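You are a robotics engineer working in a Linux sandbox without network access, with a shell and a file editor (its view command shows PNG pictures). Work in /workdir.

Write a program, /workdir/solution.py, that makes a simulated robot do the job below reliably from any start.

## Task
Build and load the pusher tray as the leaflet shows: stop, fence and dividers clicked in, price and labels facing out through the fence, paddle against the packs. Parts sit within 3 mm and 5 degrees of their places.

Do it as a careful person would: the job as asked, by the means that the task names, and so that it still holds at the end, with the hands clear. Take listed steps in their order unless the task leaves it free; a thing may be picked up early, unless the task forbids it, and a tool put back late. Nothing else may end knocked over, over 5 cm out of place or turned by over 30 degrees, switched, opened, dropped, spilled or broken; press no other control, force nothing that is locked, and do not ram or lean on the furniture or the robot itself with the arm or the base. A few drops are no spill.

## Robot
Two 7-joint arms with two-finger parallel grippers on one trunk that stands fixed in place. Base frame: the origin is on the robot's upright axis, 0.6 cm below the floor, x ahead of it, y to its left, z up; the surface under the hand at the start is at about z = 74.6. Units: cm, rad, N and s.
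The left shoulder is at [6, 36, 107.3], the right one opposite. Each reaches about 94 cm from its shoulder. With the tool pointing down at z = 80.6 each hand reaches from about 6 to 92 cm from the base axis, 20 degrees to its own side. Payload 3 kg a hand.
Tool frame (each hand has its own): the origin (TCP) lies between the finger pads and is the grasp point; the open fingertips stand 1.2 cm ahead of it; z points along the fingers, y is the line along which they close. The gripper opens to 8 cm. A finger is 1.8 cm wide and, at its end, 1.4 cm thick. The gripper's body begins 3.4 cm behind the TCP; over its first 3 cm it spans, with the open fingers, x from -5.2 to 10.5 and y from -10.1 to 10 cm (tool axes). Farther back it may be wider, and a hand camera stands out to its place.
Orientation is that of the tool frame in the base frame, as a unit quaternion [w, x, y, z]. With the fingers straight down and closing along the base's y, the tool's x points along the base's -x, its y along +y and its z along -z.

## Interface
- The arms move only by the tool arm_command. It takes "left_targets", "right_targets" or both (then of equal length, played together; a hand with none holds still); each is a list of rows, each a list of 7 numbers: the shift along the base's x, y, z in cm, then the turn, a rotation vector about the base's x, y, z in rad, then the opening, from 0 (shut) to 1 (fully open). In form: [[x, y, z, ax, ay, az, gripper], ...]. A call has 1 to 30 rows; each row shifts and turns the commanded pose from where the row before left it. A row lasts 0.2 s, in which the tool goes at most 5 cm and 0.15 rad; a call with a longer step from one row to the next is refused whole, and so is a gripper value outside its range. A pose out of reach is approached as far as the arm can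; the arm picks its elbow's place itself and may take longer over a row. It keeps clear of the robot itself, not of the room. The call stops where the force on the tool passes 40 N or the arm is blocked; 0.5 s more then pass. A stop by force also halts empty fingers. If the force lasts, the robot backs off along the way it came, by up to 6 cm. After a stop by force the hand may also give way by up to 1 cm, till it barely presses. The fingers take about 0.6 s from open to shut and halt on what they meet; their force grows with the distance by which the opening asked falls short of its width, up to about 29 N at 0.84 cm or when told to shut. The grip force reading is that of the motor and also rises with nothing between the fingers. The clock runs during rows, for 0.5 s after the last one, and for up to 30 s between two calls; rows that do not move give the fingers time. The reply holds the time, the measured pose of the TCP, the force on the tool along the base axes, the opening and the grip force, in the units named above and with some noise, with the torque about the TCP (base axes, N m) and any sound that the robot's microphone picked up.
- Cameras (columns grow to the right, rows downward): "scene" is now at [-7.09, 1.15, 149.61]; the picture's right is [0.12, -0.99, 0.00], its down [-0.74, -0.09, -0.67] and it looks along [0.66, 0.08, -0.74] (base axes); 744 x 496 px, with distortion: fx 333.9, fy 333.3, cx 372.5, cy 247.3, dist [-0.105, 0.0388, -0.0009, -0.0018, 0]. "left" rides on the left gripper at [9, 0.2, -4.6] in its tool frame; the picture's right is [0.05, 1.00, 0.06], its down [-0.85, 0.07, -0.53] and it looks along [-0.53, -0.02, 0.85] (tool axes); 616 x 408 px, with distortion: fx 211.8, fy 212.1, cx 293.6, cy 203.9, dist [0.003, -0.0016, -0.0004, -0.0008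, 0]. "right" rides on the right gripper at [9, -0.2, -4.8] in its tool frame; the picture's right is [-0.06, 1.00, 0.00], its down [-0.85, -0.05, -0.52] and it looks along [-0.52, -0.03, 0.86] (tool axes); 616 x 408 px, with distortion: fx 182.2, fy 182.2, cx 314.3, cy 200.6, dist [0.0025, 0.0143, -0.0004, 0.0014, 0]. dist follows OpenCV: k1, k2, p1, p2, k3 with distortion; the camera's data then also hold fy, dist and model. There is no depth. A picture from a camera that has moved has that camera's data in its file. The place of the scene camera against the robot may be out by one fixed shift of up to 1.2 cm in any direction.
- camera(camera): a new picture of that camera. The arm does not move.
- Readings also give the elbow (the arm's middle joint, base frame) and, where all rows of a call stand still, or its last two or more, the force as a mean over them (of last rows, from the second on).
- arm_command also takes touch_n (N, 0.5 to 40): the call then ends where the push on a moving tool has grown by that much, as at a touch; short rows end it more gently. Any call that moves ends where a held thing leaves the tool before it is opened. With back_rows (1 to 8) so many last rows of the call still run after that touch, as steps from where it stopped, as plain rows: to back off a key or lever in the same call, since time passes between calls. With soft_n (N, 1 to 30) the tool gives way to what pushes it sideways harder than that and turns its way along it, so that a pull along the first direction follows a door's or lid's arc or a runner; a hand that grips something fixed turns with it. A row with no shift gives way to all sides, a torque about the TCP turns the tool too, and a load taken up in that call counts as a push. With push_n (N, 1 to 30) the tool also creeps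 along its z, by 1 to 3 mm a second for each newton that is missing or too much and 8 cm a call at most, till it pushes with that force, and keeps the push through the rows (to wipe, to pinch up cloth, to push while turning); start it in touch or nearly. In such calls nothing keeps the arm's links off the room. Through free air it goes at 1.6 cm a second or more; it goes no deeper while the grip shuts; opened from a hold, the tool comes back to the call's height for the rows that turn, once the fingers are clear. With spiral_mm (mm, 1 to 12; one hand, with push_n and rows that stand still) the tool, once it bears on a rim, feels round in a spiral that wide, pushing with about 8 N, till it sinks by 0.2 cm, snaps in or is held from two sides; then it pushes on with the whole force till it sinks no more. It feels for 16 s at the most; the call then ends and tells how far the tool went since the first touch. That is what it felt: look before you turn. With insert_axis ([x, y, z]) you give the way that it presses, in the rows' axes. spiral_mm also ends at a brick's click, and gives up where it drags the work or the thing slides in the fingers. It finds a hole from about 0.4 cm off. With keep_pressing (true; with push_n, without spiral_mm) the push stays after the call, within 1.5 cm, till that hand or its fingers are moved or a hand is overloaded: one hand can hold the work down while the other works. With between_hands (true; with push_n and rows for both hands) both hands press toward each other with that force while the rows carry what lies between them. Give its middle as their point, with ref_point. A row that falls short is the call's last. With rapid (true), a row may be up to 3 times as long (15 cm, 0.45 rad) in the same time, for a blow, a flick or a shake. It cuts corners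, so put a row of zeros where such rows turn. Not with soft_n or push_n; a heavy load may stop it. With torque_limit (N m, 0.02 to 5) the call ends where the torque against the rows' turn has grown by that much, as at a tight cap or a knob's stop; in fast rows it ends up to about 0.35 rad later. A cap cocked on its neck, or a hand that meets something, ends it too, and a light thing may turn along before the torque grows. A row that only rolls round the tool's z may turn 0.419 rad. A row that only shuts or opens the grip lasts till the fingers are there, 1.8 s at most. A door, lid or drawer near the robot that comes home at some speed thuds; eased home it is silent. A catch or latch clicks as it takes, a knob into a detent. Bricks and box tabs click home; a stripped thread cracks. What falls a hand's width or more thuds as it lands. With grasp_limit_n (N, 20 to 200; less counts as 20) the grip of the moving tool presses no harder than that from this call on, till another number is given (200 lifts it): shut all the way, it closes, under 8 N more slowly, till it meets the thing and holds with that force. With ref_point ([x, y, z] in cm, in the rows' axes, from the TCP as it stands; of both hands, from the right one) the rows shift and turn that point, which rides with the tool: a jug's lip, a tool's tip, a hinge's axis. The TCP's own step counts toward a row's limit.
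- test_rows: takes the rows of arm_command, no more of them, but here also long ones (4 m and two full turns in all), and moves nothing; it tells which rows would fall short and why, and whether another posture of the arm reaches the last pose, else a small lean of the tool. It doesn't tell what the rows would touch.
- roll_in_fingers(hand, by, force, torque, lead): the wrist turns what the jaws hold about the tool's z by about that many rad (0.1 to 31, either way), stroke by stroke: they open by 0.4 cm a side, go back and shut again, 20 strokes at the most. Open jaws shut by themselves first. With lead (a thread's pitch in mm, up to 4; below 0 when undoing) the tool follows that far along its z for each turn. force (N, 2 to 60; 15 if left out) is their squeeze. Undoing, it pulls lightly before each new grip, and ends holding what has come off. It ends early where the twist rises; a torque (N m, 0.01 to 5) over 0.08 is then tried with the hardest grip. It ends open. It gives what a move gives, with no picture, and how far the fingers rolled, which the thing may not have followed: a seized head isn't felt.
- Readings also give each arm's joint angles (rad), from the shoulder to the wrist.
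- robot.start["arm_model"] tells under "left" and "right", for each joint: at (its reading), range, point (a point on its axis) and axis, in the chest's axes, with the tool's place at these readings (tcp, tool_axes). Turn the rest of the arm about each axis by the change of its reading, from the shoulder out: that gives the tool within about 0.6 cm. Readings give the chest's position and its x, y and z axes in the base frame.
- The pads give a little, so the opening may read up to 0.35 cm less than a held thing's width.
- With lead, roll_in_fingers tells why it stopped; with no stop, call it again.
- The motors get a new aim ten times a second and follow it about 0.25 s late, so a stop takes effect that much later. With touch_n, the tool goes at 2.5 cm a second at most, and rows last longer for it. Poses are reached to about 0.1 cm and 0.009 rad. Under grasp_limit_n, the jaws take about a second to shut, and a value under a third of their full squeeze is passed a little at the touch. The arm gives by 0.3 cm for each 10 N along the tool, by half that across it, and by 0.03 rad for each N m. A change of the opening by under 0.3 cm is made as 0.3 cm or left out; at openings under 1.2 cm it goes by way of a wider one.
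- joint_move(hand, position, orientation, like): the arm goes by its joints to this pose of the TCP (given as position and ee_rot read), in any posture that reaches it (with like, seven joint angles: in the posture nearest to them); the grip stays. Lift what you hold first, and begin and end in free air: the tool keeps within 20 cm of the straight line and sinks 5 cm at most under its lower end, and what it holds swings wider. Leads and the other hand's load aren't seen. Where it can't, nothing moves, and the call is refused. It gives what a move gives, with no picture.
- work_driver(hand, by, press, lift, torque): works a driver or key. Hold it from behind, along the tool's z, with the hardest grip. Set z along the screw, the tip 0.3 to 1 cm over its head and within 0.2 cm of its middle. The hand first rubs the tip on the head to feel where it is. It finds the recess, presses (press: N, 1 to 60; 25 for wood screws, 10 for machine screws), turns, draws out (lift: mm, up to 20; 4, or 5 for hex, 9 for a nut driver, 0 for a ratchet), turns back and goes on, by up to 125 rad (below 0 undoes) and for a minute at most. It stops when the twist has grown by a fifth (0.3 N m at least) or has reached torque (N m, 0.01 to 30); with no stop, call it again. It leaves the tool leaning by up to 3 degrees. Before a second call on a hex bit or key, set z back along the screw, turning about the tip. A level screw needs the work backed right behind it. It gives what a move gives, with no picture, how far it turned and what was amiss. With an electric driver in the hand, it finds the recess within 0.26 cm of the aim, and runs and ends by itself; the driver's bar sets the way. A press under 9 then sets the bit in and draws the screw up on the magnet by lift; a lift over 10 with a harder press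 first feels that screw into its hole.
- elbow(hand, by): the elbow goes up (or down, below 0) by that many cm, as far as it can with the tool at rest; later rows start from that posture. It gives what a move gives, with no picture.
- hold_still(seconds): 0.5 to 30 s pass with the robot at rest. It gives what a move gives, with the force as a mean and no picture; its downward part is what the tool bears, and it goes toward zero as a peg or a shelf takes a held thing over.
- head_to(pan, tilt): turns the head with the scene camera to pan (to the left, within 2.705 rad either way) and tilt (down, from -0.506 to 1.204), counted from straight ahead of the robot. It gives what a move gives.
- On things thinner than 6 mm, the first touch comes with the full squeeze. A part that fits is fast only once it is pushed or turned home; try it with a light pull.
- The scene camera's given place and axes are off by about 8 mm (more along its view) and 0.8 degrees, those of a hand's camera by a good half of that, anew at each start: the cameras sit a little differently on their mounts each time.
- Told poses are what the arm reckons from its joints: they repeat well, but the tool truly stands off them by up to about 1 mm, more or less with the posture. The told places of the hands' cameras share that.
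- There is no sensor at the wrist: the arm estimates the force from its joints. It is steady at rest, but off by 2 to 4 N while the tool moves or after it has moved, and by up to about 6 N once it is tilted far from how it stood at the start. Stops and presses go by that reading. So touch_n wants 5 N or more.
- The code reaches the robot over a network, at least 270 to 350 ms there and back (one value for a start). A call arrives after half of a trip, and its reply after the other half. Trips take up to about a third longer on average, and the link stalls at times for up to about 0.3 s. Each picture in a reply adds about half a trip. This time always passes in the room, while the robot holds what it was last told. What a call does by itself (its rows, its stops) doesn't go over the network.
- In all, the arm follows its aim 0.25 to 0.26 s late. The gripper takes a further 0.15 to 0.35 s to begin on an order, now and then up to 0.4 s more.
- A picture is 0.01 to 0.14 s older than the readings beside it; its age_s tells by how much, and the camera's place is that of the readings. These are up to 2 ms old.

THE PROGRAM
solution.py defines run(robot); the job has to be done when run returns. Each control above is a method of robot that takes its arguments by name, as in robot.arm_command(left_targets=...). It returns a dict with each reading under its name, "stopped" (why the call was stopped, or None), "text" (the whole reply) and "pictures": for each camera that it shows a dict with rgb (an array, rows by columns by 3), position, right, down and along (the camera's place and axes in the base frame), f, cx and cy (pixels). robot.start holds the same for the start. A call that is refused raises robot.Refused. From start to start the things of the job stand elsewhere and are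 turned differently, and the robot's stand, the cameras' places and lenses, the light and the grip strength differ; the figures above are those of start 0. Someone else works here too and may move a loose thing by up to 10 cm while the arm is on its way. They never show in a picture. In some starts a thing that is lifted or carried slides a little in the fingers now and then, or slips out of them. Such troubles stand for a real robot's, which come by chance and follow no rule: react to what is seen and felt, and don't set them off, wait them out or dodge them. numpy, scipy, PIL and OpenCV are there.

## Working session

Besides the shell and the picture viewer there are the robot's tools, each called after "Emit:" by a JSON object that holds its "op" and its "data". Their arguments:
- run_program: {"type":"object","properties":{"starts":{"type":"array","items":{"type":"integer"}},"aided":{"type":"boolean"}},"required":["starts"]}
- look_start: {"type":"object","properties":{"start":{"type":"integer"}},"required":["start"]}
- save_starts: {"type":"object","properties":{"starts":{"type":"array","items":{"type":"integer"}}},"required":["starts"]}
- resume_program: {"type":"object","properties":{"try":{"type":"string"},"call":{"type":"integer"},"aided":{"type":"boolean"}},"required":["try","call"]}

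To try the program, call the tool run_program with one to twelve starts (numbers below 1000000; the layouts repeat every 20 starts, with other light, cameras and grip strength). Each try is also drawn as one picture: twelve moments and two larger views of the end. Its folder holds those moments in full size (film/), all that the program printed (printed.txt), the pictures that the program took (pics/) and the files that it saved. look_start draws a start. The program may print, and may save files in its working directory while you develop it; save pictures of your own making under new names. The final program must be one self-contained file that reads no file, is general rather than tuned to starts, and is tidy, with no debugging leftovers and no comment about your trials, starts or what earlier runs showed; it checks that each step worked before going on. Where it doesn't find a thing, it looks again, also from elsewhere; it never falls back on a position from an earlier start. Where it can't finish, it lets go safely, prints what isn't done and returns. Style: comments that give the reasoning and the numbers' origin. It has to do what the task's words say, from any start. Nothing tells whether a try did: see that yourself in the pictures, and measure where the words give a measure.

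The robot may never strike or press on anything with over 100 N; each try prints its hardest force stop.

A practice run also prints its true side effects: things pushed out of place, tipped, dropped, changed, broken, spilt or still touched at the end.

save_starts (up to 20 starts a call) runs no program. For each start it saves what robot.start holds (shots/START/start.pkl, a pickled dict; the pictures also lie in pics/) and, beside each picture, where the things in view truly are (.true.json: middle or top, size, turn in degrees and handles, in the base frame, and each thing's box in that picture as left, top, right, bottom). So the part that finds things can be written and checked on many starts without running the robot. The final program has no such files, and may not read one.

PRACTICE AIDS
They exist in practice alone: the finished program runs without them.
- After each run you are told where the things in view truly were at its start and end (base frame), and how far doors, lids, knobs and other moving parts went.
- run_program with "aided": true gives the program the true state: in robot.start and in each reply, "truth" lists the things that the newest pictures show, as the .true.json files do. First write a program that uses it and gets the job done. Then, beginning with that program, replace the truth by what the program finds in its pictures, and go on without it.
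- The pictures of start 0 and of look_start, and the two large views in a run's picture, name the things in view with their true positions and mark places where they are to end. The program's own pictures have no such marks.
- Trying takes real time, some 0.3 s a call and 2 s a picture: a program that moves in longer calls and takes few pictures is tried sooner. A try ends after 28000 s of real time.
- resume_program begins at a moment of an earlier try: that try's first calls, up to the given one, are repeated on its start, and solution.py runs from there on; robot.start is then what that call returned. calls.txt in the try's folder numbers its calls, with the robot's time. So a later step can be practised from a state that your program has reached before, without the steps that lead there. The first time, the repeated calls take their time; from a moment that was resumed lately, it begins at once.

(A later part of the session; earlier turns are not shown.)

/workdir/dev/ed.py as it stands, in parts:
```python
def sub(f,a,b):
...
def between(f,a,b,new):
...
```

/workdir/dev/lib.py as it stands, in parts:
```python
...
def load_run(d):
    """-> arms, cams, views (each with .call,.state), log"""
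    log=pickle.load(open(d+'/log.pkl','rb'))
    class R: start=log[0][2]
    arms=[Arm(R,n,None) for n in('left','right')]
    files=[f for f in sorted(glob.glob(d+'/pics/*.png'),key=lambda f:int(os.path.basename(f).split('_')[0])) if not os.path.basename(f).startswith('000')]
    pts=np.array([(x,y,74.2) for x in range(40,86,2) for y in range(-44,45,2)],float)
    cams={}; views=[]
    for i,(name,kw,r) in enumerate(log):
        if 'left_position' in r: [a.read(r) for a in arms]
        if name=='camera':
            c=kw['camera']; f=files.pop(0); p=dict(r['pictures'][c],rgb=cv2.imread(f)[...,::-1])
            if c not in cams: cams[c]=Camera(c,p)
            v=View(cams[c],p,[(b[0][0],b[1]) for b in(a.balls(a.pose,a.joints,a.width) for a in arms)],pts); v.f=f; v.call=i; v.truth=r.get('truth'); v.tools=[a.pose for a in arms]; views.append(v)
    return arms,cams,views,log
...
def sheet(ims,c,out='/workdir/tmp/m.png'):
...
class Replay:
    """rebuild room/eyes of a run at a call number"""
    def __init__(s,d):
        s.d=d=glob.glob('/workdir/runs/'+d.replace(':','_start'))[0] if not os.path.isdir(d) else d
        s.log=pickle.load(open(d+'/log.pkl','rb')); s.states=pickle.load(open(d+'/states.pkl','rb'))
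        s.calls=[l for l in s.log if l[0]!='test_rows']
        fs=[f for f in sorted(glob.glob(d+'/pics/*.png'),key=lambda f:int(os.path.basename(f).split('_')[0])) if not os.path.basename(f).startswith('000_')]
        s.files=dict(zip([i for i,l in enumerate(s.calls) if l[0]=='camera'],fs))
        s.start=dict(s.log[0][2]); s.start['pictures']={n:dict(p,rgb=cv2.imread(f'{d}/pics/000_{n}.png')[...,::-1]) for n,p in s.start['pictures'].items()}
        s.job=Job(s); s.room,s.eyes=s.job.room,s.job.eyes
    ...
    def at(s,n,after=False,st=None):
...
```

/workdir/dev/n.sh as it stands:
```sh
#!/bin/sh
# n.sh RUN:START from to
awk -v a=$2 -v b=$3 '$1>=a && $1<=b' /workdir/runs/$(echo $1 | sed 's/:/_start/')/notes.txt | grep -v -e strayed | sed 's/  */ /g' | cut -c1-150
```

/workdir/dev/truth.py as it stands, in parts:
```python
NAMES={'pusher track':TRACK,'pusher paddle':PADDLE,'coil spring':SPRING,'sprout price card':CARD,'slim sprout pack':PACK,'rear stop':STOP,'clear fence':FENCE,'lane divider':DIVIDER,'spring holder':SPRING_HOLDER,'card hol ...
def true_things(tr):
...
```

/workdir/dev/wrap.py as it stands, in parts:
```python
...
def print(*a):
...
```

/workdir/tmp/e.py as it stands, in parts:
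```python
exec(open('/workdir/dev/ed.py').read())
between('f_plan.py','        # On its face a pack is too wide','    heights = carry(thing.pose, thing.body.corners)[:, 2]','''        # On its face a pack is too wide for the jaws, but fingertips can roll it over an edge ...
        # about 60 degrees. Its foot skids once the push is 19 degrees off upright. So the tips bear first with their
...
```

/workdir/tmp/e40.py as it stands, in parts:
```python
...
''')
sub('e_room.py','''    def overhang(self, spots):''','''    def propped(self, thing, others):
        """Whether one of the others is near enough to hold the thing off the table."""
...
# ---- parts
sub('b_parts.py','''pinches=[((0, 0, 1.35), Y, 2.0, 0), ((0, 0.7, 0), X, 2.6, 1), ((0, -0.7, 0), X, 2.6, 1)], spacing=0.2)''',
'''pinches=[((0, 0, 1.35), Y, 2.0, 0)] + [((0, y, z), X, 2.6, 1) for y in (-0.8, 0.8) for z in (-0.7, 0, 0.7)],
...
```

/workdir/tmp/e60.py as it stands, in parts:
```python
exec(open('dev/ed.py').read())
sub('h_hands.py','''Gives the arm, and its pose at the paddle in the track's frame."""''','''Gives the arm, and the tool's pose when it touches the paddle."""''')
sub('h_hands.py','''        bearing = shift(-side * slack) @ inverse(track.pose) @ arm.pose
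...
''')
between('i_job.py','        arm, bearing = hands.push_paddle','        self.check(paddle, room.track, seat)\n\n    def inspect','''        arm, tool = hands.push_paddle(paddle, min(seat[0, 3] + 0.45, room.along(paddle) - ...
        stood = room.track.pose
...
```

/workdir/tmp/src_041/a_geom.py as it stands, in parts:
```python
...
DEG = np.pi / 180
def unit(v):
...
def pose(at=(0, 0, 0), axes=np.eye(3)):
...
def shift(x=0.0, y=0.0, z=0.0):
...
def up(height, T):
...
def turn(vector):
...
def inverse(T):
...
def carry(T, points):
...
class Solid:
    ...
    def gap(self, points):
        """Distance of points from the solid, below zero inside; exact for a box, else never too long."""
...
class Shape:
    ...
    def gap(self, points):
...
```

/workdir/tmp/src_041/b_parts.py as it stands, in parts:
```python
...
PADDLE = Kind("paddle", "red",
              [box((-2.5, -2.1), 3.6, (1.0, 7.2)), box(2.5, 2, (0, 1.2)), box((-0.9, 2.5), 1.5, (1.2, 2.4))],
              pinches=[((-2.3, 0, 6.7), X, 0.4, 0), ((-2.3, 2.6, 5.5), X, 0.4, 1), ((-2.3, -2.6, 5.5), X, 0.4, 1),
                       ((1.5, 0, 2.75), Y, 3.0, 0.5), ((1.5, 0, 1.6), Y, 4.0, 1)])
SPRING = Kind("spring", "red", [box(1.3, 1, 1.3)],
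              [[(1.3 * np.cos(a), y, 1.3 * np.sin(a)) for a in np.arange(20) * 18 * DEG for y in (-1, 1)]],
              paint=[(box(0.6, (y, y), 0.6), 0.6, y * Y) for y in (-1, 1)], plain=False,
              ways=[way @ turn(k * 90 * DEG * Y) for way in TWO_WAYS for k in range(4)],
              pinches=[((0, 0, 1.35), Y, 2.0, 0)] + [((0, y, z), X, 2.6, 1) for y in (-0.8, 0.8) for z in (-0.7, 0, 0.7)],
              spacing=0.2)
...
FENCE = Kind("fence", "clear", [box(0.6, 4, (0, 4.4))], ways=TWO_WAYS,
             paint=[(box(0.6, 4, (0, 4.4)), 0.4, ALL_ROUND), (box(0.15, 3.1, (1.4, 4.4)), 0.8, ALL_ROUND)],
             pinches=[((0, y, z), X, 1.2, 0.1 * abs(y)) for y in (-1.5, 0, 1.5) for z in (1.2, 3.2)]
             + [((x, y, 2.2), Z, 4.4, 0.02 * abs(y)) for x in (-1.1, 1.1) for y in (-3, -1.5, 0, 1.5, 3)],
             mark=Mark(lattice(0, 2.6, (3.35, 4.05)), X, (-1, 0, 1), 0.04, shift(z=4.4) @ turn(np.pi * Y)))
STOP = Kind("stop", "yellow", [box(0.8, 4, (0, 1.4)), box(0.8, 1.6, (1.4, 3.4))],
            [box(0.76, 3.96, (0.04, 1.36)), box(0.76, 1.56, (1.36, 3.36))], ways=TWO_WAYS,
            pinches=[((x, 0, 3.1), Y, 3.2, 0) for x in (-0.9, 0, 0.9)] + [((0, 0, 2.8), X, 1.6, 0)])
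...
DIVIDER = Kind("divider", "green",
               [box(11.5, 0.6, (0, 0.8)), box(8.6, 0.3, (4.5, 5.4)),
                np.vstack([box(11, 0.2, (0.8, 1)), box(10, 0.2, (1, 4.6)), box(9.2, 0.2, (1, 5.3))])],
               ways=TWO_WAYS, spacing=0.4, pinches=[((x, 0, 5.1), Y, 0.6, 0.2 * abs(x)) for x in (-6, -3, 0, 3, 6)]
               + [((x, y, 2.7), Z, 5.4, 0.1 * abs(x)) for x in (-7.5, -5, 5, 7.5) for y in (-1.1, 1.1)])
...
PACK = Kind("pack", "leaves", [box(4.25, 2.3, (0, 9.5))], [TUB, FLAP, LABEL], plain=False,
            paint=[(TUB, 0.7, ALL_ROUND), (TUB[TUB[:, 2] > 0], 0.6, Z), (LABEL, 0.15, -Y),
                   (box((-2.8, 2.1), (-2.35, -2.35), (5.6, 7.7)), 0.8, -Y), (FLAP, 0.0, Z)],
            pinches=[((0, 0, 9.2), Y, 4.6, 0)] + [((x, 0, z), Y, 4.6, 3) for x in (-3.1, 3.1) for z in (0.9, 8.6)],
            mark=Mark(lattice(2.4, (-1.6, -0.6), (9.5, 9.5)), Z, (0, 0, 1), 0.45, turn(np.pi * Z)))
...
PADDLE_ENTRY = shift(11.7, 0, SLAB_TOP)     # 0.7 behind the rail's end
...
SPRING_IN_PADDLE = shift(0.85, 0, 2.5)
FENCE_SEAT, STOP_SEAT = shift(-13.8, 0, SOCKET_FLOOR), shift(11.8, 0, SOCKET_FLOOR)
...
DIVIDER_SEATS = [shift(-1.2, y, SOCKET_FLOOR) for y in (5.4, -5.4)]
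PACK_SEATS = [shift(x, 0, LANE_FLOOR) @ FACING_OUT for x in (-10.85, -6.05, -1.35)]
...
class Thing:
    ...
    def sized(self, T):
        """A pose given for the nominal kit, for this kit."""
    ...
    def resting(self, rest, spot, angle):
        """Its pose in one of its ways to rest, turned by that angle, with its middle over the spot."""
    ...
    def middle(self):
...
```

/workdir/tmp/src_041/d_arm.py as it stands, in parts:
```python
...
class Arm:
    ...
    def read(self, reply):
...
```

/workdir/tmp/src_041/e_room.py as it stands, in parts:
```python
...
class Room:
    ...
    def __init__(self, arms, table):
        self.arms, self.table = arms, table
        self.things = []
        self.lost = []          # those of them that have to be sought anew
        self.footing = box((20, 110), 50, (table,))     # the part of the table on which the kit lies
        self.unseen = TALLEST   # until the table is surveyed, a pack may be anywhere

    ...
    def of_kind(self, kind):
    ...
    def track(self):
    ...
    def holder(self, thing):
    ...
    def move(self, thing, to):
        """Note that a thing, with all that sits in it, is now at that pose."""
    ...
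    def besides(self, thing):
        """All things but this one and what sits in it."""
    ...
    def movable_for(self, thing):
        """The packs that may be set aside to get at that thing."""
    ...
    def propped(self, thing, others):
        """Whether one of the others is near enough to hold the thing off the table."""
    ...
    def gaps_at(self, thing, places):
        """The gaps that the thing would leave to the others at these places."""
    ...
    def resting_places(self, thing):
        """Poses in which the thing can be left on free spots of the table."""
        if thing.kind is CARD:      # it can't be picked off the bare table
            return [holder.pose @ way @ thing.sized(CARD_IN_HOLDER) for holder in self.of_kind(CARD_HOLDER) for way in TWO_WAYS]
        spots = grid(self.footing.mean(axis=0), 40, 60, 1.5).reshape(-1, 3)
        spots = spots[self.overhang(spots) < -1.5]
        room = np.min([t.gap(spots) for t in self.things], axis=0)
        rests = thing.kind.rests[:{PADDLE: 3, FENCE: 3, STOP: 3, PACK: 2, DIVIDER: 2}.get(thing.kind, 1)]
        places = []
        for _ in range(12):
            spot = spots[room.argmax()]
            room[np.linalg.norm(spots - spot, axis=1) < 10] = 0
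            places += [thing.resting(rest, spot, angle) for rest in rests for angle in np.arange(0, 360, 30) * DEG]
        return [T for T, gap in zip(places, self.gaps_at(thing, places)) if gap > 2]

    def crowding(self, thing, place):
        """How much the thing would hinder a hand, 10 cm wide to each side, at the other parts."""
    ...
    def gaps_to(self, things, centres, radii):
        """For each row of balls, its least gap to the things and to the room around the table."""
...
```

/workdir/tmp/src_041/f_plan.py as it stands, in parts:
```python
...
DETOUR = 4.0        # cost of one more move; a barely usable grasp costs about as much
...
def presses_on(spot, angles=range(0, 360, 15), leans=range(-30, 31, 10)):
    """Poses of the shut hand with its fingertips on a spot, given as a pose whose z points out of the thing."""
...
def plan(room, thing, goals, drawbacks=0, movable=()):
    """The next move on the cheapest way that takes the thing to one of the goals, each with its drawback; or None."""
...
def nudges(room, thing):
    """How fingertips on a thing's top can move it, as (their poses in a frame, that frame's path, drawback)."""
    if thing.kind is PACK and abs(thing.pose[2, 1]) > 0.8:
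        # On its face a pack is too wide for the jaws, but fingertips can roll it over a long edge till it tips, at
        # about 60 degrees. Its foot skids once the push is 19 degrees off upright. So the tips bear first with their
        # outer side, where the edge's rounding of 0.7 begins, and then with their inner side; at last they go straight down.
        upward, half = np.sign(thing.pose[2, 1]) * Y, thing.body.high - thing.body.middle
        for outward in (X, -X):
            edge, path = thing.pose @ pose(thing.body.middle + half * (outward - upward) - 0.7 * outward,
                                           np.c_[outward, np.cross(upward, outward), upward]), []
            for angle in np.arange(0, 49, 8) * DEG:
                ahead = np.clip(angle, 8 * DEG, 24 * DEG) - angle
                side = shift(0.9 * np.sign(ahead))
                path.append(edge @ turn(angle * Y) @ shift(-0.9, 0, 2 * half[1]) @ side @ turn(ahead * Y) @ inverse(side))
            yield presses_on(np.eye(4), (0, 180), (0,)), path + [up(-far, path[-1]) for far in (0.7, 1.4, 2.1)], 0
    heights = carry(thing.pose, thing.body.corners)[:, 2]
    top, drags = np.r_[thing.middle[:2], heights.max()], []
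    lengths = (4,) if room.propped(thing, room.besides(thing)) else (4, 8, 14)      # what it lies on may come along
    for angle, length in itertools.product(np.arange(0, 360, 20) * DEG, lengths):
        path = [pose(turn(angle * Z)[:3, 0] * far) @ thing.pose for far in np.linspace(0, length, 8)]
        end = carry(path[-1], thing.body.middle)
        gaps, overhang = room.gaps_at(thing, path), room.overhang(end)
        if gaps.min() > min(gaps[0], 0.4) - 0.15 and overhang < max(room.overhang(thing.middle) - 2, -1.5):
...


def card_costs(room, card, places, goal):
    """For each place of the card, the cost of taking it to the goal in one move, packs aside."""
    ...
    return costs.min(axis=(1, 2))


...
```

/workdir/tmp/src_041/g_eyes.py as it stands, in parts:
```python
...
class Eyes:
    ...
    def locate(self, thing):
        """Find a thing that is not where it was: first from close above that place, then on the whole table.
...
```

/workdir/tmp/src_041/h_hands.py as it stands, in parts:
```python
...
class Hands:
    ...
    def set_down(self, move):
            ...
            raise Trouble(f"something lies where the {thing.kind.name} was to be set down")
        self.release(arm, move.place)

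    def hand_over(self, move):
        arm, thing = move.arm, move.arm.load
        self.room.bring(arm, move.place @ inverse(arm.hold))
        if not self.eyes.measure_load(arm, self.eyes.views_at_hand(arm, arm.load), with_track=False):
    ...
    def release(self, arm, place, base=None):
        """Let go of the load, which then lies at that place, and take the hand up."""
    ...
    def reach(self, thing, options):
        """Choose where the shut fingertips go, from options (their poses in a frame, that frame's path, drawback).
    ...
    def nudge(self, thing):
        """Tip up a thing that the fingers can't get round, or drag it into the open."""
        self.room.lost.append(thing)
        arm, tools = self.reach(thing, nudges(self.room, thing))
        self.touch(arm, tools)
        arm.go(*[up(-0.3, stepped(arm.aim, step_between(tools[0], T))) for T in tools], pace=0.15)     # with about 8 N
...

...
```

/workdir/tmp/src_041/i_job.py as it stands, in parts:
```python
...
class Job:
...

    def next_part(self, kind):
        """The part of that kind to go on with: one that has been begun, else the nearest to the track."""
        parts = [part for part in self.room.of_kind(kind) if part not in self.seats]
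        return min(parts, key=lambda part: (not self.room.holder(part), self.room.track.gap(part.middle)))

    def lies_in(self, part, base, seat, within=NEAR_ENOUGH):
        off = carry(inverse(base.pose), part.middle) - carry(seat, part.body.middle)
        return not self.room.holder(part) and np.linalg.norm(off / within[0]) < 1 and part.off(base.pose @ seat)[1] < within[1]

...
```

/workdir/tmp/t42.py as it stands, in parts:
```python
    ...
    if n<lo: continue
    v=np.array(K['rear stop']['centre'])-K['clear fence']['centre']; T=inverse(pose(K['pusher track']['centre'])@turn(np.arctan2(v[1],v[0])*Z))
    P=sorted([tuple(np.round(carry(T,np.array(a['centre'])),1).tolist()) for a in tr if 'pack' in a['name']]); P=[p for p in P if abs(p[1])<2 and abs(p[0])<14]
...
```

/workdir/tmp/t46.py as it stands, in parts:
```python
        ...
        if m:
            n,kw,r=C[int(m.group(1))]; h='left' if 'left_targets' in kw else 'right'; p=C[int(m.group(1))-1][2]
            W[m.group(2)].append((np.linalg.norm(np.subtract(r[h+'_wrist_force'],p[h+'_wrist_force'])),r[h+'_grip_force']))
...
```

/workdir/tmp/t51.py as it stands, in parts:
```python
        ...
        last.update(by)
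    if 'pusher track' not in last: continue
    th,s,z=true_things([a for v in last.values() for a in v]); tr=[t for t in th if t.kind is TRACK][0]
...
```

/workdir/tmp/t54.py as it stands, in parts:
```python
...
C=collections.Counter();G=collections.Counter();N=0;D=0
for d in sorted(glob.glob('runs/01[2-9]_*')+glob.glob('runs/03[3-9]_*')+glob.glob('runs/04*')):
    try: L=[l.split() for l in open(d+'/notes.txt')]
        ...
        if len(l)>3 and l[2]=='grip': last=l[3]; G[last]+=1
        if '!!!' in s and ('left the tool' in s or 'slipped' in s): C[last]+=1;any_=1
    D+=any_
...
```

```bash
cd /workdir && cat > tmp/e61.py <<'E'
exec(open('dev/ed.py').read())
sub('b_parts.py','''                       ((1.5, 0, 2.75), Y, 3.0, 0.5), ((1.5, 0, 1.6), Y, 4.0, 1)])
''','''                       ((1.5, 0, 2.75), Y, 3.0, 0.5), ((1.5, 0, 1.6), Y, 4.0, 1),
                       ((-1.6, 0, -0.2), Y, 4.0, 1), ((0.3, 0, -0.1), Y, 4.0, 1)])
# Let go on its plate's top edge, some 20 degrees past the balance, the paddle topples onto the plate.
PADDLE_TOPPLING = shift(z=7.12) @ turn(-140 * DEG * Y)
''')
sub('e_room.py','''.get(thing.kind, 1)]
        places = []
''','''.get(thing.kind, 1)]
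        rests += [PADDLE_TOPPLING] * (thing.kind is PADDLE and bool(thing.pose[2, 2] < 0.3))
        places = []
''')
sub('h_hands.py','''        self.release(arm, move.place)

    def hand_over''','''        self.release(arm, move.place)
        if thing.kind is PADDLE and move.place[2, 2] < -0.5:    # it has toppled
            self.eyes.locate(thing)

    def hand_over''')
E
python tmp/e61.py; OMP_NUM_THREADS=1 timeout 570 python tmp/t53.py paddle & OMP_NUM_THREADS=1 python tmp/t52.py | tail -22; wait
```

```text
paddle 0 [0. 0. 1.] ['0', '0']
[array([0., 0., 1.]), array([1., 0., 0.]), array([-0.33,  0.94,  0.  ]), array([-0.33, -0.94,  0.  ]), array([-1.,  0.,  0.]), array([-0.64, -0.71, -0.3 ]), array([-0.64,  0.71, -0.3 ]), array([-0.72,  0.  , -0.69])]
379
6 4.20841975760638
63 61
3.833040389414464 [-1.53  0.   -0.19] 16.0 [ 0.07 -0.27 -0.96] 2.0 [np.float64(inf), np.float64(inf)]
3.833040389414464 [-1.53  0.   -0.19] 4.0 [-0.02  0.07 -1.  ] 1.9 [np.float64(inf), np.float64(inf)]
3.833040389414464 [-1.53  0.   -0.19] 24.0 [-0.1   0.39 -0.91] 1.0 [np.float64(inf), np.float64(inf)]
3.833040389414464 [-1.53  0.   -0.19] 39.0 [-0.15  0.61 -0.78] 0.1 [np.float64(inf), np.float64(inf)]
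3.833040389414464 [-1.53  0.   -0.19] 19.0 [-0.08  0.31 -0.95] 1.2 [np.float64(inf), np.float64(inf)]
3.833040389414464 [-1.53  0.   -0.19] 1.0 [ 0.01 -0.02 -1.  ] 2.1 [np.float64(inf), np.float64(inf)]
3.833040389414464 [ 0.29  0.   -0.1 ] 41.0 [ 0.16 -0.64 -0.75] 0.6 [np.float64(0.8), np.float64(inf)]
3.833040389414464 [ 0.29  0.   -0.1 ] 21.0 [ 0.09 -0.35 -0.93] 0.8 [np.float64(inf), np.float64(inf)]
3.833040389414464 [ 0.29  0.   -0.1 ] 1.0 [ 0.01 -0.02 -1.  ] 0.8 [np.float64(inf), np.float64(inf)]
3.833040389414464 [ 0.29  0.   -0.1 ] 19.0 [-0.08  0.31 -0.95] 0.6 [np.float64(inf), np.float64(inf)]
3.833040389414464 [ 0.29  0.   -0.1 ] 46.0 [ 0.18 -0.7  -0.69] 0.6 [np.float64(0.7), np.float64(inf)]
3.833040389414464 [ 0.29  0.   -0.1 ] 66.0 [ 0.22 -0.89 -0.4 ] 0.8 [np.float64(1.3), np.float64(inf)]
3.833040389414464 [ 0.29  0.   -0.1 ] 19.0 [-0.08  0.31 -0.95] 0.6 [np.float64(inf), np.float64(inf)]
3.833040389414464 [ 0.29  0.   -0.1 ] 1.0 [ 0.01 -0.02 -1.  ] 0.8 [np.float64(inf), np.float64(inf)]
3.833040389414464 [ 0.29  0.   -0.1 ] 21.0 [ 0.09 -0.35 -0.93] 0.8 [np.float64(inf), np.float64(inf)]
3.833040389414464 [ 0.29  0.   -0.1 ] 41.0 [ 0.16 -0.64 -0.75] 0.6 [np.float64(0.8), np.float64(inf)]
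[2.   3.46 0.  ] 34.493542234742506 [np.int64(7), np.int64(4), np.int64(0), np.int64(0), np.int64(0), np.int64(0), np.int64(0), np.int64(0)]
[0.69 3.94 0.  ] 34.57988456412084 [np.int64(7), np.int64(5), np.int64(4), np.int64(0), np.int64(4), np.int64(4), np.int64(5), np.int64(7)]
paddle 1 [1. 0. 0.] ['7', '5']
paddle 2 [-0.33  0.94  0.  ] ['5', '3']
paddle 3 [-0.33 -0.94  0.  ] ['6', '15']
paddle 4 [-1.  0.  0.] ['--', '--']
paddle 5 [-0.64 -0.71 -0.3 ] ['11', '--']
paddle 6 [-0.64  0.71 -0.3 ] ['--', '8']
paddle 7 [-0.72  0.   -0.69] ['23', '21']
```

```bash
cd /workdir && cat > tmp/mc.py <<'E'
exec(open('/workdir/dev/lib.py').read())
DS=[d for d in sorted(glob.glob('/workdir/runs/04[01]_*')) if not d.endswith(('237','040_start213','040_start218'))]+['/workdir/runs/039_start219']
CASES=[(PADDLE,PADDLE_ENTRY,'fit_paddle',0,[0,1,1,2,3,7]),(SPRING,None,'fit_spring',0,[0,1]),(FENCE,FENCE_SEAT,'click_in',0,[1]),(STOP,STOP_SEAT,'click_in',1,[0,1,1]),(DIVIDER,DIVIDER_SEATS[0],'click_in',2,[1]),(DIVIDER,DIVIDER_SEATS[1],'click_in',3,[1]),(PACK,PACK_SEATS[0],'load_front_pack',0,[0,1,2,3,2,3,4])]
W=np.array([9,4,8,6,3,3,18.]); W/=W.sum()
def case(seed):
    g=np.random.default_rng(seed); r=Replay(DS[g.integers(len(DS))]); kind,seat,step,k,rests=CASES[g.choice(len(CASES),p=W)]
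    n=[int(l.split()[0]) for l in open(r.d+'/notes.txt') if 'STEP' in l and step in l][k]
    R=r.at(n,st=[s for s in r.states if s[1]<=n][-1]); p=min([t for t in R.of_kind(kind) if t.base is not R.track],key=lambda t:R.track.gap(t.middle)); p.base=None
    goal=R.track.pose@p.sized(seat) if seat is not None else R.of_kind(PADDLE)[0].pose@p.sized(SPRING_IN_PADDLE)
    m0=p.middle; i=g.choice(rests)
    for _ in range(500):
        sp=m0+(goal[:3,3]-m0)*g.random()+g.normal(0,5,3); sp[2]=R.table; T=p.resting(kind.rests[i],sp,g.random()*6.28)
        if R.gaps_to(R.besides(p),carry(T,p.body.points)[None],0)[0]>0.02 and carry(inverse(R.things[1].pose),sp)[0]<0: break
    p.pose=T
    return r,R,p,goal,i
def recover(r,R,p,goal):
    H=r.job.hands; o=[]
    def aside(t): R.things.remove(t); o.append('aside')
    H.set_aside=aside
    for _ in range(10):
        m=plan(R,p,[goal@w for w in p.kind.ways],0,R.movable_for(p))
        if m:
            if m.blockers: aside(m.blockers[0]); continue
            o.append('%.0f'%plan.cost[0])
            if m.final or m.taker: return 1,o
            p.pose=m.place
            if p.kind is PADDLE and p.pose[2,2]<-.5: p.pose=p.resting(PADDLE.rests[1],np.r_[p.middle[:2],R.table],np.arctan2(p.pose[1,1],p.pose[0,1])-np.pi/2)
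        else:
            opts=list(nudges(R,p))
            try: arm,tools=H.reach(p,opts)
            except Trouble: o.append('noreach%d'%len(opts)); return 0,o
            d=tools[-1][:3,3]-tools[0][:3,3]
            if abs(d[2])>1e-3:
                o.append('tip'); out=unit(d*[1,1,0]); e=np.r_[p.middle[:2],R.table]+out*3.9*p.scale
                p.pose=pose(e)@turn(np.cross(Z,out)*np.pi/2)@pose(-e)@p.pose; p.pose=up(R.table-carry(p.pose,p.body.corners)[:,2].min(),p.pose)
            else: o.append('drag%.0f'%np.linalg.norm(d)); p.pose=tools[-1]@inverse(tools[0])@p.pose
    return 0,o
if len(sys.argv)>1 and sys.argv[0].endswith('mc.py'):
  for seed in eval(sys.argv[1]):
    t0=time.time(); r,R,p,goal,i=case(seed); at=p.middle[:2]; near=min(R.besides(p),key=lambda t:t.gap(carry(p.pose,p.body.points)).min()); gp=near.gap(carry(p.pose,p.body.points)).min()
    ok,o=recover(r,R,p,goal)
    print(seed,'OK' if ok else 'FAIL',r.d[-3:],p.kind.name,i,at.round(),near.kind.name,'%.1f'%gp,' '.join(o),'%.0fs'%(time.time()-t0),flush=True)
E
export OMP_NUM_THREADS=1; timeout 560 python tmp/mc.py "range(0,300,2)" > tmp/mc0.txt 2>&1 & timeout 560 python tmp/mc.py "range(1,300,2)" > tmp/mc1.txt 2>&1; wait; cat tmp/mc[01].txt | awk '{print $4,$2}' | sort | uniq -c; grep -hv OK tmp/mc[01].txt | head -40
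```

```text
      1 divider FAIL
     38 divider OK
      1 fence FAIL
     39 fence OK
     12 pack FAIL
     96 pack OK
     48 paddle OK
     19 spring OK
     46 stop OK
32 FAIL 236 divider 1 [72.  8.] leaflet 0.0 drag4 drag4 drag4 drag4 drag4 drag4 drag4 drag4 drag4 drag4 4s
62 FAIL 227 pack 2 [50. 13.] track 0.8 drag4 drag4 drag4 drag4 drag4 drag4 drag4 drag4 drag4 drag4 4s
70 FAIL 231 pack 2 [85. 15.] leaflet 2.1 drag4 drag4 drag4 drag4 drag4 drag4 drag4 drag4 drag4 drag4 6s
138 FAIL 231 pack 2 [82. 16.] track 2.6 drag4 drag4 drag4 drag4 drag4 drag4 drag4 drag4 drag4 drag4 6s
180 FAIL 223 pack 2 [83. 20.] track 2.2 drag8 drag4 drag4 drag4 drag4 drag4 drag4 drag4 drag4 drag4 6s
198 FAIL 227 pack 3 [54. 15.] pack 1.4 drag4 drag4 drag4 drag4 drag4 drag4 drag4 drag4 drag4 drag4 4s
232 FAIL 231 pack 2 [83. 16.] leaflet 4.1 drag4 drag4 drag4 drag4 drag4 drag4 drag4 drag4 drag4 drag4 6s
272 FAIL 221 fence 1 [48. 14.] track 0.4 noreach0 0s
61 FAIL 227 pack 2 [56. 12.] track 0.1 drag4 drag8 drag4 drag4 drag4 drag4 drag4 drag4 drag4 drag4 5s
87 FAIL 231 pack 3 [86. 14.] leaflet 0.6 tip drag8 drag4 drag4 drag4 drag4 drag4 drag4 drag4 drag4 56s
95 FAIL 227 pack 3 [54. 14.] track 1.8 noreach2 0s
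141 FAIL 226 pack 3 [66. 33.] leaflet 3.6 drag4 drag4 drag4 drag4 drag4 drag4 drag4 drag4 drag4 drag4 6s
231 FAIL 223 pack 3 [82. 16.] track 1.2 drag14 drag4 drag4 drag4 drag4 drag4 drag4 drag4 drag4 drag4 6s
281 FAIL 229 pack 3 [ 58. -23.] leaflet 0.5 drag4 drag4 drag4 drag4 drag4 drag4 drag4 drag4 drag4 drag4 5s
```

```bash
cd /workdir && cat > tmp/mcd.py <<'E'
exec(open('/workdir/tmp/mc.py').read())
def px(P): return np.round(np.c_[200-P[:,1]*3.3,(105-P[:,0])*3.3]).astype(np.int32)
ims=[]
for seed in eval(sys.argv[1]):
    r,R,p,goal,i=case(seed); im=np.full((270,400,3),255,np.uint8)
    cv2.polylines(im,[cv2.convexHull(px(R.footing))],True,(200,200,200))
    for t in R.things: cv2.polylines(im,[cv2.convexHull(px(carry(t.pose,t.body.corners)))],True,(0,0,255) if t is p else (0,150,0) if t.kind is PACK else (0,0,0))
    ok,o=recover(r,R,p,goal); cv2.polylines(im,[cv2.convexHull(px(carry(p.pose,p.body.corners)))],True,(255,0,0))
    cv2.arrowedLine(im,*map(tuple,px(np.array([p.middle,p.middle+4*p.pose[:3,2]])).tolist()),(255,0,0))
    cv2.putText(im,'%d %s'%(seed,ok),(3,14),0,.5,(0,0,0)); ims.append(im)
sheet(ims,3)
E
OMP_NUM_THREADS=1 python tmp/mcd.py "[32,62,70,180,198,272,95,141,281]"
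```

```text
(no output)
```

View /workdir/tmp/m.png

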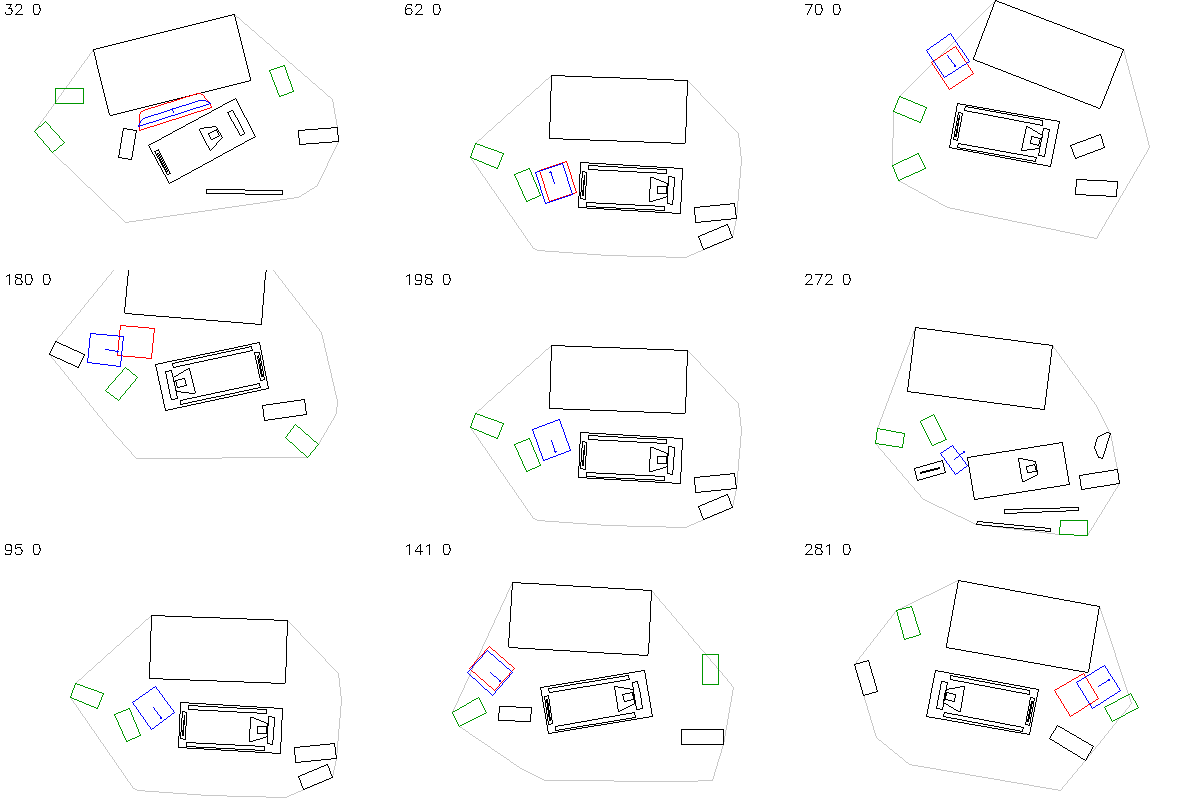

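```bash
cd /workdir && cat > tmp/e62.py <<'E'
exec(open('dev/ed.py').read())
sub('e_room.py','''        self.lost = []          # those of them that have to be sought anew
''','''        self.lost = []          # those of them that have to be sought anew
        self.stuck = collections.defaultdict(list)      # where each has lain and could not be picked up
''')
between('f_plan.py','    lengths = (4,) if room.propped','def card_costs','''    lengths = (4,) if room.propped(thing, room.besides(thing)) else (4, 8, 14, 20)      # what it lies on may come along
    for angle, length in itertools.product(np.arange(0, 360, 10) * DEG, lengths):
        path = [pose(turn(angle * Z)[:3, 0] * far) @ thing.pose for far in np.linspace(0, length, 8)]
        end = carry(path[-1], thing.body.middle)
        gaps, overhang = room.gaps_at(thing, path), room.overhang(end)
        if gaps.min() > min(gaps[0], 0.4) - 0.15 and overhang < max(room.overhang(thing.middle) - 2, -1.5):
            # A hand can turn most freely about half a metre from its shoulder.
            stretch = abs(min(np.linalg.norm((end - arm.shoulder)[:2]) for arm in room.arms) - 50) / 3
            in_vain = sum(max(0, 10 - np.linalg.norm(end - spot)) for spot in room.stuck[thing])
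            drags.append((path, 4 * DETOUR + room.crowding(thing, path[-1]) - gaps[-1] + max(overhang, 0) + stretch + in_vain))
    for path, drawback in sorted(drags, key=lambda drag: drag[1])[:12]:
        yield presses_on(inverse(thing.pose) @ pose(top), leans=(-20, 0, 20)), path, drawback


''')
sub('h_hands.py','''        self.room.lost.append(thing)
        arm, tools = self.reach(thing, nudges''','''        self.room.lost.append(thing)
        self.room.stuck[thing].append(thing.middle)
        arm, tools = self.reach(thing, nudges''')
between('i_job.py','    def next_part(','    def lies_in(','''    def next_part(self, kind):
        """The part of that kind to go on with: one in hand, else the nearest; but one that is stuck can wait for room."""
        room = self.room
        parts = [part for part in room.of_kind(kind) if part not in self.seats]
        return min(parts, key=lambda part: (not room.holder(part), len(room.stuck[part]) > 2, room.track.gap(part.middle)))

''')
E
python tmp/e62.py; python - <<'E'
s=open('/workdir/tmp/mc.py').read()
s=s.replace("            opts=list(nudges(R,p))","""            if len(R.stuck[p])==3 and p.kind is PACK:
                for t,x in zip([t for t in R.of_kind(PACK) if t is not p],(0,14.3)): t.pose=R.track.pose@p.sized(shift(x)@PACK_SEATS[0]); t.base=R.track
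                goal=R.track.pose@p.sized(shift(7.15)@PACK_SEATS[0]); o.append('wait')
            R.stuck[p].append(p.middle)
            opts=list(nudges(R,p))""").replace("o.append('noreach%d'%len(opts)); return 0,o","o.append('noreach%d'%len(opts)); continue").replace("range(10):","range(14):")
open('/workdir/tmp/mc.py','w').write(s)
E
export OMP_NUM_THREADS=1; timeout 560 python tmp/mc.py "[32,62,70,138,180,198,232]" > tmp/mc0.txt 2>&1 & timeout 560 python tmp/mc.py "[272,61,87,95,141,231,281]" > tmp/mc1.txt 2>&1; wait; cat tmp/mc[01].txt
```

```text
32 FAIL 236 divider 1 [72.  8.] leaflet 0.0 drag4 drag4 drag4 drag4 drag4 drag4 drag4 drag4 drag4 drag4 noreach12 noreach12 noreach12 noreach12 7s
62 OK 227 pack 2 [50. 13.] track 0.8 drag4 drag4 drag4 wait tip 2 3s
70 OK 231 pack 2 [85. 15.] leaflet 2.1 drag8 drag4 drag4 wait tip 6 1 8s
138 OK 231 pack 2 [82. 16.] track 2.6 drag8 drag4 drag8 wait tip drag20 2 12s
180 OK 223 pack 2 [83. 20.] track 2.2 drag8 drag4 drag4 wait tip 6 1 8s
198 OK 227 pack 3 [54. 15.] pack 1.4 drag4 drag20 tip 3 3s
232 OK 231 pack 2 [83. 16.] leaflet 4.1 drag4 drag4 drag8 wait tip drag20 6 1 15s
272 FAIL 221 fence 1 [48. 14.] track 0.4 noreach0 noreach0 noreach0 noreach0 noreach0 noreach0 noreach0 noreach0 noreach0 noreach0 noreach0 noreach0 noreach0 noreach0 3s
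61 OK 227 pack 2 [56. 12.] track 0.1 drag4 drag14 drag4 wait tip 2 4s
87 OK 231 pack 3 [86. 14.] leaflet 0.6 tip drag8 drag4 wait drag20 6 1 24s
95 OK 227 pack 3 [54. 14.] track 1.8 drag4 drag14 drag8 wait tip 4 4s
141 OK 226 pack 3 [66. 33.] leaflet 3.6 drag4 drag8 tip 6 0 7s
231 OK 223 pack 3 [82. 16.] track 1.2 drag14 drag4 drag4 wait tip 13 1 7s
281 OK 229 pack 3 [ 58. -23.] leaflet 0.5 drag4 drag8 drag4 wait tip 4 4s
```

```bash
cd /workdir && cat > tmp/t55.py <<'E'
exec(open('/workdir/dev/lib.py').read())
full={'paddle':'pusher paddle','spring':'coil spring','fence':'clear fence','stop':'rear stop','divider':'lane divider','pack':'slim sprout pack'}
for d in sorted(glob.glob('runs/01[2-9]_*')+glob.glob('runs/03[3-9]_*')+glob.glob('runs/04*')):
    try: L=[l.split() for l in open(d+'/notes.txt')]; log=[l for l in pickle.load(open(d+'/log.pkl','rb')) if l[0]!='test_rows']
    except OSError: continue
    for l in L:
        s=' '.join(l)
        if len(l)>3 and l[2]=='grip': last=l[3]; n0=int(l[0])
        if '!!!' in s and ('left the tool' in s or 'slipped' in s):
            n=int(l[0]); h='left' if 'left_targets' in log[n0][1] else 'right'
            r=[x[2] for x in log[:n+1] if 'left_position' in x[2]][-1]; p=np.array(r[h+'_position'])
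            T=[a for x in log[n+1:n+16] for a in x[2].get('truth') or []]
            tr=[a for a in T if a['name']=='pusher track']; c=[a for a in T if a['name']==full[last]]
            if not tr or not c: continue
            F=inverse(pose(tr[0]['centre'])@turn(tr[0]['yaw']*DEG*Z)@shift(z=-.97)); c=min(c,key=lambda a:np.linalg.norm((a['centre']-p)[:2])-5*(a['tilt']>10))
            print(last,d[5:].replace('_start',':'),'tool',carry(F,p).round(),'->',carry(F,np.array(c['centre'])).round(1),c['tilt'],'built' in ' '.join(map(' '.join,L[-3:])))
E
python tmp/t55.py | sort
```

```text
divider 015:16 tool [  4. -19.   9.] -> [  4.3 -19.4   2.8] 0 True
divider 033:2 tool [  1. -10.   9.] -> [  0.8 -10.8   2.7] 0 True
divider 033:2 tool [  2. -19.   9.] -> [  2.5 -19.3   2.7] 0 True
divider 033:7 tool [  6. -20.   9.] -> [  5.7 -19.7   2.8] 0 True
divider 039:210 tool [ 10. -15.   8.] -> [  9.1 -17.5   0.6] 93 True
fence 012:0 tool [-13.  -2.   8.] -> [-13.5  -0.3   3. ] 4 False
fence 012:2 tool [-17. -19.   5.] -> [-17.2 -18.1   0.6] 90 True
fence 012:6 tool [-21. -17.  18.] -> [-21.  -17.    0.6] 90 True
fence 015:17 tool [27. 14. 19.] -> [32.9 15.2  0.6] 90 True
fence 015:17 tool [35. 17.  5.] -> [33.  15.3  0.6] 90 True
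fence 018:0 tool [22. -4. 12.] -> [21.2 -7.   0.6] 90 True
fence 033:7 tool [30. 14.  5.] -> [30.1 13.8  0.6] 90 True
fence 033:7 tool [30. 14.  5.] -> [30.2 13.9  0.6] 90 True
fence 040:221 tool [-14.   0.   9.] -> [-1.9 14.2  0.6] 90 True
fence 040:221 tool [-20.  -8.  11.] -> [-23.2 -14.3   0.6] 90 True
fence 040:225 tool [-32. -20.   5.] -> [-31.6 -16.6   0.6] 90 True
fence 041:229 tool [-42.  -8.  14.] -> [-48.3  -6.4   0.6] 90 True
fence 041:232 tool [24.  3. 17.] -> [20.4  1.3  0.6] 90 True
pack 012:7 tool [-21.   2.  27.] -> [-11.2  11.1   4.3] 93 False
pack 018:6 tool [ 27. -26.  25.] -> [-22.6   7.9   5. ] 0 False
pack 019:0 tool [ 26. -14.  12.] -> [ 25.4 -13.7   4.7] 0 True
pack 019:1 tool [-37.  16.  13.] -> [-37.   15.6   4.7] 0 True
pack 033:10 tool [25.  7. 12.] -> [25.3  6.8  4.6] 0 True
pack 033:2 tool [-10.  -0.  14.] -> [-11.   -0.2   7.1] 63 True
pack 033:3 tool [-23.  25.  13.] -> [-22.6  24.9   5.1] 0 True
pack 036:205 tool [ 20. -23.  13.] -> [ 20.3 -22.6   4.8] 0 True
pack 036:205 tool [ 20. -23.  19.] -> [ 37.6 -28.3   2.3] 90 True
pack 039:211 tool [-26. -15.  13.] -> [-26.4 -14.9   4.9] 0 True
pack 039:217 tool [15. 17. 13.] -> [ 5.7 13.1  2.2] 90 False
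pack 039:217 tool [48.  6. 25.] -> [57.1 -6.3  2.2] 90 False
pack 039:219 tool [ 18. -24.  22.] -> [ 19.9 -24.6   5. ] 0 True
pack 040:213 tool [24.  0. 21.] -> [22.6  2.9  4.5] 0 True
pack 040:217 tool [48.  6. 22.] -> [30.3  4.1  2.2] 90 True
pack 040:225 tool [-30.  17.  12.] -> [-29.   15.2   4.8] 0 True
pack 040:226 tool [-38.   4.  13.] -> [-38.3   3.8   5. ] 0 True
pack 041:231 tool [-22. -11.  27.] -> [-23.3 -11.8   4.9] 0 True
paddle 012:2 tool [-48.   3.  10.] -> [-54.2   4.2   2.5] 90 True
paddle 018:2 tool [-48.   3.  19.] -> [-52.3  -0.    3.5] 0 True
paddle 019:6 tool [30. -3. 11.] -> [28.1 -0.9  3.8] 0 False
paddle 019:7 tool [13.  2. 11.] -> [18.5  2.1  4.3] 28 False
paddle 019:8 tool [17.  8. 10.] -> [20.   7.1  2.4] 90 False
paddle 040:221 tool [22. 15. 10.] -> [25.7 18.9  3.6] 0 True
paddle 040:225 tool [20. -0. 10.] -> [20.2  4.8  2.5] 90 True
paddle 041:227 tool [20.  5. 11.] -> [19.1  2.3  3.7] 0 True
paddle 041:237 tool [27. -1. 18.] -> [13.8 -8.   1. ] 134 False
spring 018:17 tool [-25.   8.  13.] -> [-23.3   8.9   2.5] 180 True
spring 019:7 tool [26. -6.  7.] -> [26.  -6.1  2.1] 90 False
spring 019:8 tool [4. 0. 6.] -> [ 3.8 -0.   3.6] 90 False
spring 033:2 tool [24.  0.  6.] -> [23.7  0.8  2.2] 103 True
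stop 012:2 tool [13.  0. 11.] -> [13.9 -3.4  2. ] 90 True
stop 019:10 tool [11.  0.  5.] -> [11.2  0.   2.4] 0 False
stop 033:10 tool [46.  6.  5.] -> [45.1  6.4  0.9] 90 True
stop 033:6 tool [36. -1. 11.] -> [36.5 -1.6  0.8] 90 False
stop 033:6 tool [37. -3.  5.] -> [36.5 -1.3  0.8] 90 False
stop 039:214 tool [-28. -12.  18.] -> [-26.2 -13.6   0.8] 90 True
stop 040:221 tool [25.  5. 11.] -> [24.6  4.6  1.7] 0 True
stop 040:225 tool [13.  0.  7.] -> [11.3  0.1  1.9] 73 True
```

```bash
cd /workdir && cat > tmp/t56.py <<'E'
import pickle,glob,numpy as np
o=[]
for d in glob.glob('runs/041_*'):
    log=[l for l in pickle.load(open(d+'/log.pkl','rb'))]
    for a,b in zip(log,log[1:]):
        if b[0]=='joint_move' and a[0] in('joint_move','arm_command') and 'time' in b[2] and 'time' in a[2]:
            h=b[1]['hand']; dq=abs(np.subtract(b[2][h+'_joint angles'],a[2][h+'_joint angles']))
            o.append((dq.max(),np.linalg.norm(np.subtract(b[2][h+'_position'],a[2][h+'_position'])),b[2]['time']-a[2]['time']))
o=np.array(o)
for lo,hi in zip([0,.05,.15,.3,.5,.7,1,1.5,2,3],[.05,.15,.3,.5,.7,1,1.5,2,3,6]):
    m=(o[:,0]>lo)&(o[:,0]<=hi); print(lo,hi,m.sum(),np.percentile(o[m,1],[50,100]).round(),np.percentile(o[m,2],[5,50,95]).round(2))
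E
python tmp/t56.py; sh dev/n.sh 041:233 590 720 | grep -v "track " | cut -c1-110| head -60
```

```text
0 0.05 2 [2. 2.] [1.3  1.35 1.4 ]
0.05 0.15 7 [5. 6.] [1.2  1.2  1.27]
0.15 0.3 16 [ 6. 20.] [1.3 1.5 2. ]
0.3 0.5 53 [15. 38.] [1.56 1.9  2.64]
0.5 0.7 434 [30. 51.] [1.8 2.2 3. ]
0.7 1 501 [37. 68.] [2.1 2.5 3.3]
1 1.5 211 [33. 69.] [2.4 2.8 3.4]
1.5 2 71 [28. 67.] [3.1 3.4 4.2]
2 3 73 [31. 58.] [3.8  4.4  5.44]
3 6 21 [23. 43.] [5.4 5.7 6.3]
 594 1234 lower pack 0.00 -0.01 -0.03 0.15 1.00
 605 1246 confirm pack sup 0.47 moved 0.23 1.2 err(-0.13 0.00 -0.11|3 t0) 0.62 0.48
 605 1246 check pack 1.00 0.23 0.02
 616 1270 confirm pack sup 0.56 moved 0.30 2.8 err(-0.07 0.06 -0.07|0 t0) 0.73 1.00
 616 1270 check pack 1.00 0.24 0.03
 616 !!! Trouble: the pack is not in its seat
 617 1274 plan pack 2.13 1.00 1.00 0.00
 623 1285 confirm pack sup 0.62 moved 0.10 0.5 err(0.01 -0.15 -0.07|0 t0) 0.73 0.81
 626 1293 grip pack 0.00 4.33 4.33 -0.01 -0.03 -0.01
 632 1302 weigh pack sup 0.56 moved 0.15 1.8 err(0.08 -0.05 0.09|2 t1) 0.56 0.53 2.00
 632 1302 load pack sup 0.53 moved 0.18 2.4 err(0.11 -0.01 0.10|2 t1) 0.56 0.81
 641 1325 lower pack 0.00 0.01 -0.05 0.19 1.00
 652 1336 confirm pack sup 0.58 moved 0.24 2.4 err(0.01 -0.16 -0.10|0 t0) 0.65 0.31
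 652 1336 check pack 1.00 0.24 0.04
 663 1359 confirm pack sup 0.56 moved 0.20 0.2 err(0.01 -0.02 -0.08|0 t0) 0.73 1.00
 663 1359 check pack 1.00 0.40 0.04
 663 !!! Trouble: the pack is not in its seat
 664 1362 reach pack inf
 664 !!! Trouble: no hand can get at the pack
 673 1378 confirm pack sup 0.62 moved 0.12 0.2 err(-0.02 0.03 -0.10|1 t0) 0.78 1.00
 673 1378 reach pack inf
 673 !!! Trouble: no hand can get at the pack
 681 1393 confirm pack sup 0.64 moved 0.01 0.1 err(-0.01 0.04 -0.10|1 t0) 0.78 1.00
 681 1393 reach pack inf
 681 !!! Trouble: no hand can get at the pack
 689 1409 confirm pack sup 0.63 moved 0.02 0.1 err(-0.01 0.02 -0.10|1 t0) 0.78 1.00
 689 1409 plan pack 9.57 -1.00 1.00 0.00
 691 1413 confirm pack sup 0.65 moved 0.06 0.3 err(-0.05 0.08 -0.10|1 t0) 0.74 1.00
 694 1420 grip pack 0.00 4.34 4.33 0.03 -0.02 0.06
 700 1429 weigh pack sup 0.63 moved 0.06 1.2 err(-0.11 0.06 -0.09|1 t1) 0.63 0.53 2.00
 700 1429 load pack sup 0.65 moved 0.10 1.5 err(-0.06 0.03 -0.12|2 t1) 0.63 0.93
 711 1454 lower pack 0.00 0.01 0.03 -0.05 1.00
```

```bash
cd /workdir && cat > tmp/t57.py <<'E'
exec(open('/workdir/dev/lib.py').read())
for d in sorted(glob.glob('runs/039_*')+glob.glob('runs/04*')):
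    L=[l for l in open(d+'/notes.txt')]
    S=None
    for l in L:
        if 'STEP' in l: step=l.split()[3]
        if 'is not in its seat' in l:
            S=S or pickle.load(open(d+'/states.pkl','rb'))
            n=int(l.split()[0]); st=[s for s in S if s[1]<=n and s[2]=='check']
            st=(st or [s for s in S if s[1]>=n][:1])[-1][4]['things']; T=inverse(st[0][2]); s=st[0][1]
            print(d[5:],n,step,[(k,(carry(T,p[:3,3])/s).round(2).tolist(),round(np.arctan2((T@p)[1,0],(T@p)[0,0])/DEG)) for k,sc,p,b in st if k in('pack','paddle') and b==0])
E
python tmp/t57.py
```

```text
039_start213 653 move_paddle [('paddle', [3.11, 0.06, 1.14], -1), ('pack', [-10.86, -0.18, 1.98], -90), ('pack', [-1.43, -0.09, 1.98], -90), ('pack', [-6.03, -0.14, 1.98], -90)]
040_start225 139 fit_paddle [('paddle', [2.64, 0.03, 1.14], 0)]
041_start227 527 load_rear_pack [('paddle', [8.32, 0.02, 1.19], 1), ('pack', [-10.88, -0.11, 1.97], -90), ('pack', [3.58, -0.14, 1.96], -88)]
041_start232 113 fit_paddle [('paddle', [4.33, 0.04, 1.13], -1)]
041_start233 616 load_middle_pack [('paddle', [8.31, 0.05, 1.16], 1), ('pack', [-3.51, -0.17, 2.0], -88), ('pack', [3.47, -0.2, 1.97], -91), ('pack', [-10.87, -0.11, 1.98], -90)]
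041_start233 663 load_middle_pack [('paddle', [8.31, 0.05, 1.16], 1), ('pack', [-3.31, -0.16, 1.99], -88), ('pack', [3.47, -0.2, 1.97], -91), ('pack', [-10.87, -0.11, 1.98], -90)]
041_start236 488 load_front_pack [('paddle', [8.43, 0.01, 1.16], 0), ('pack', [-10.89, 0.25, 1.96], -90)]
```

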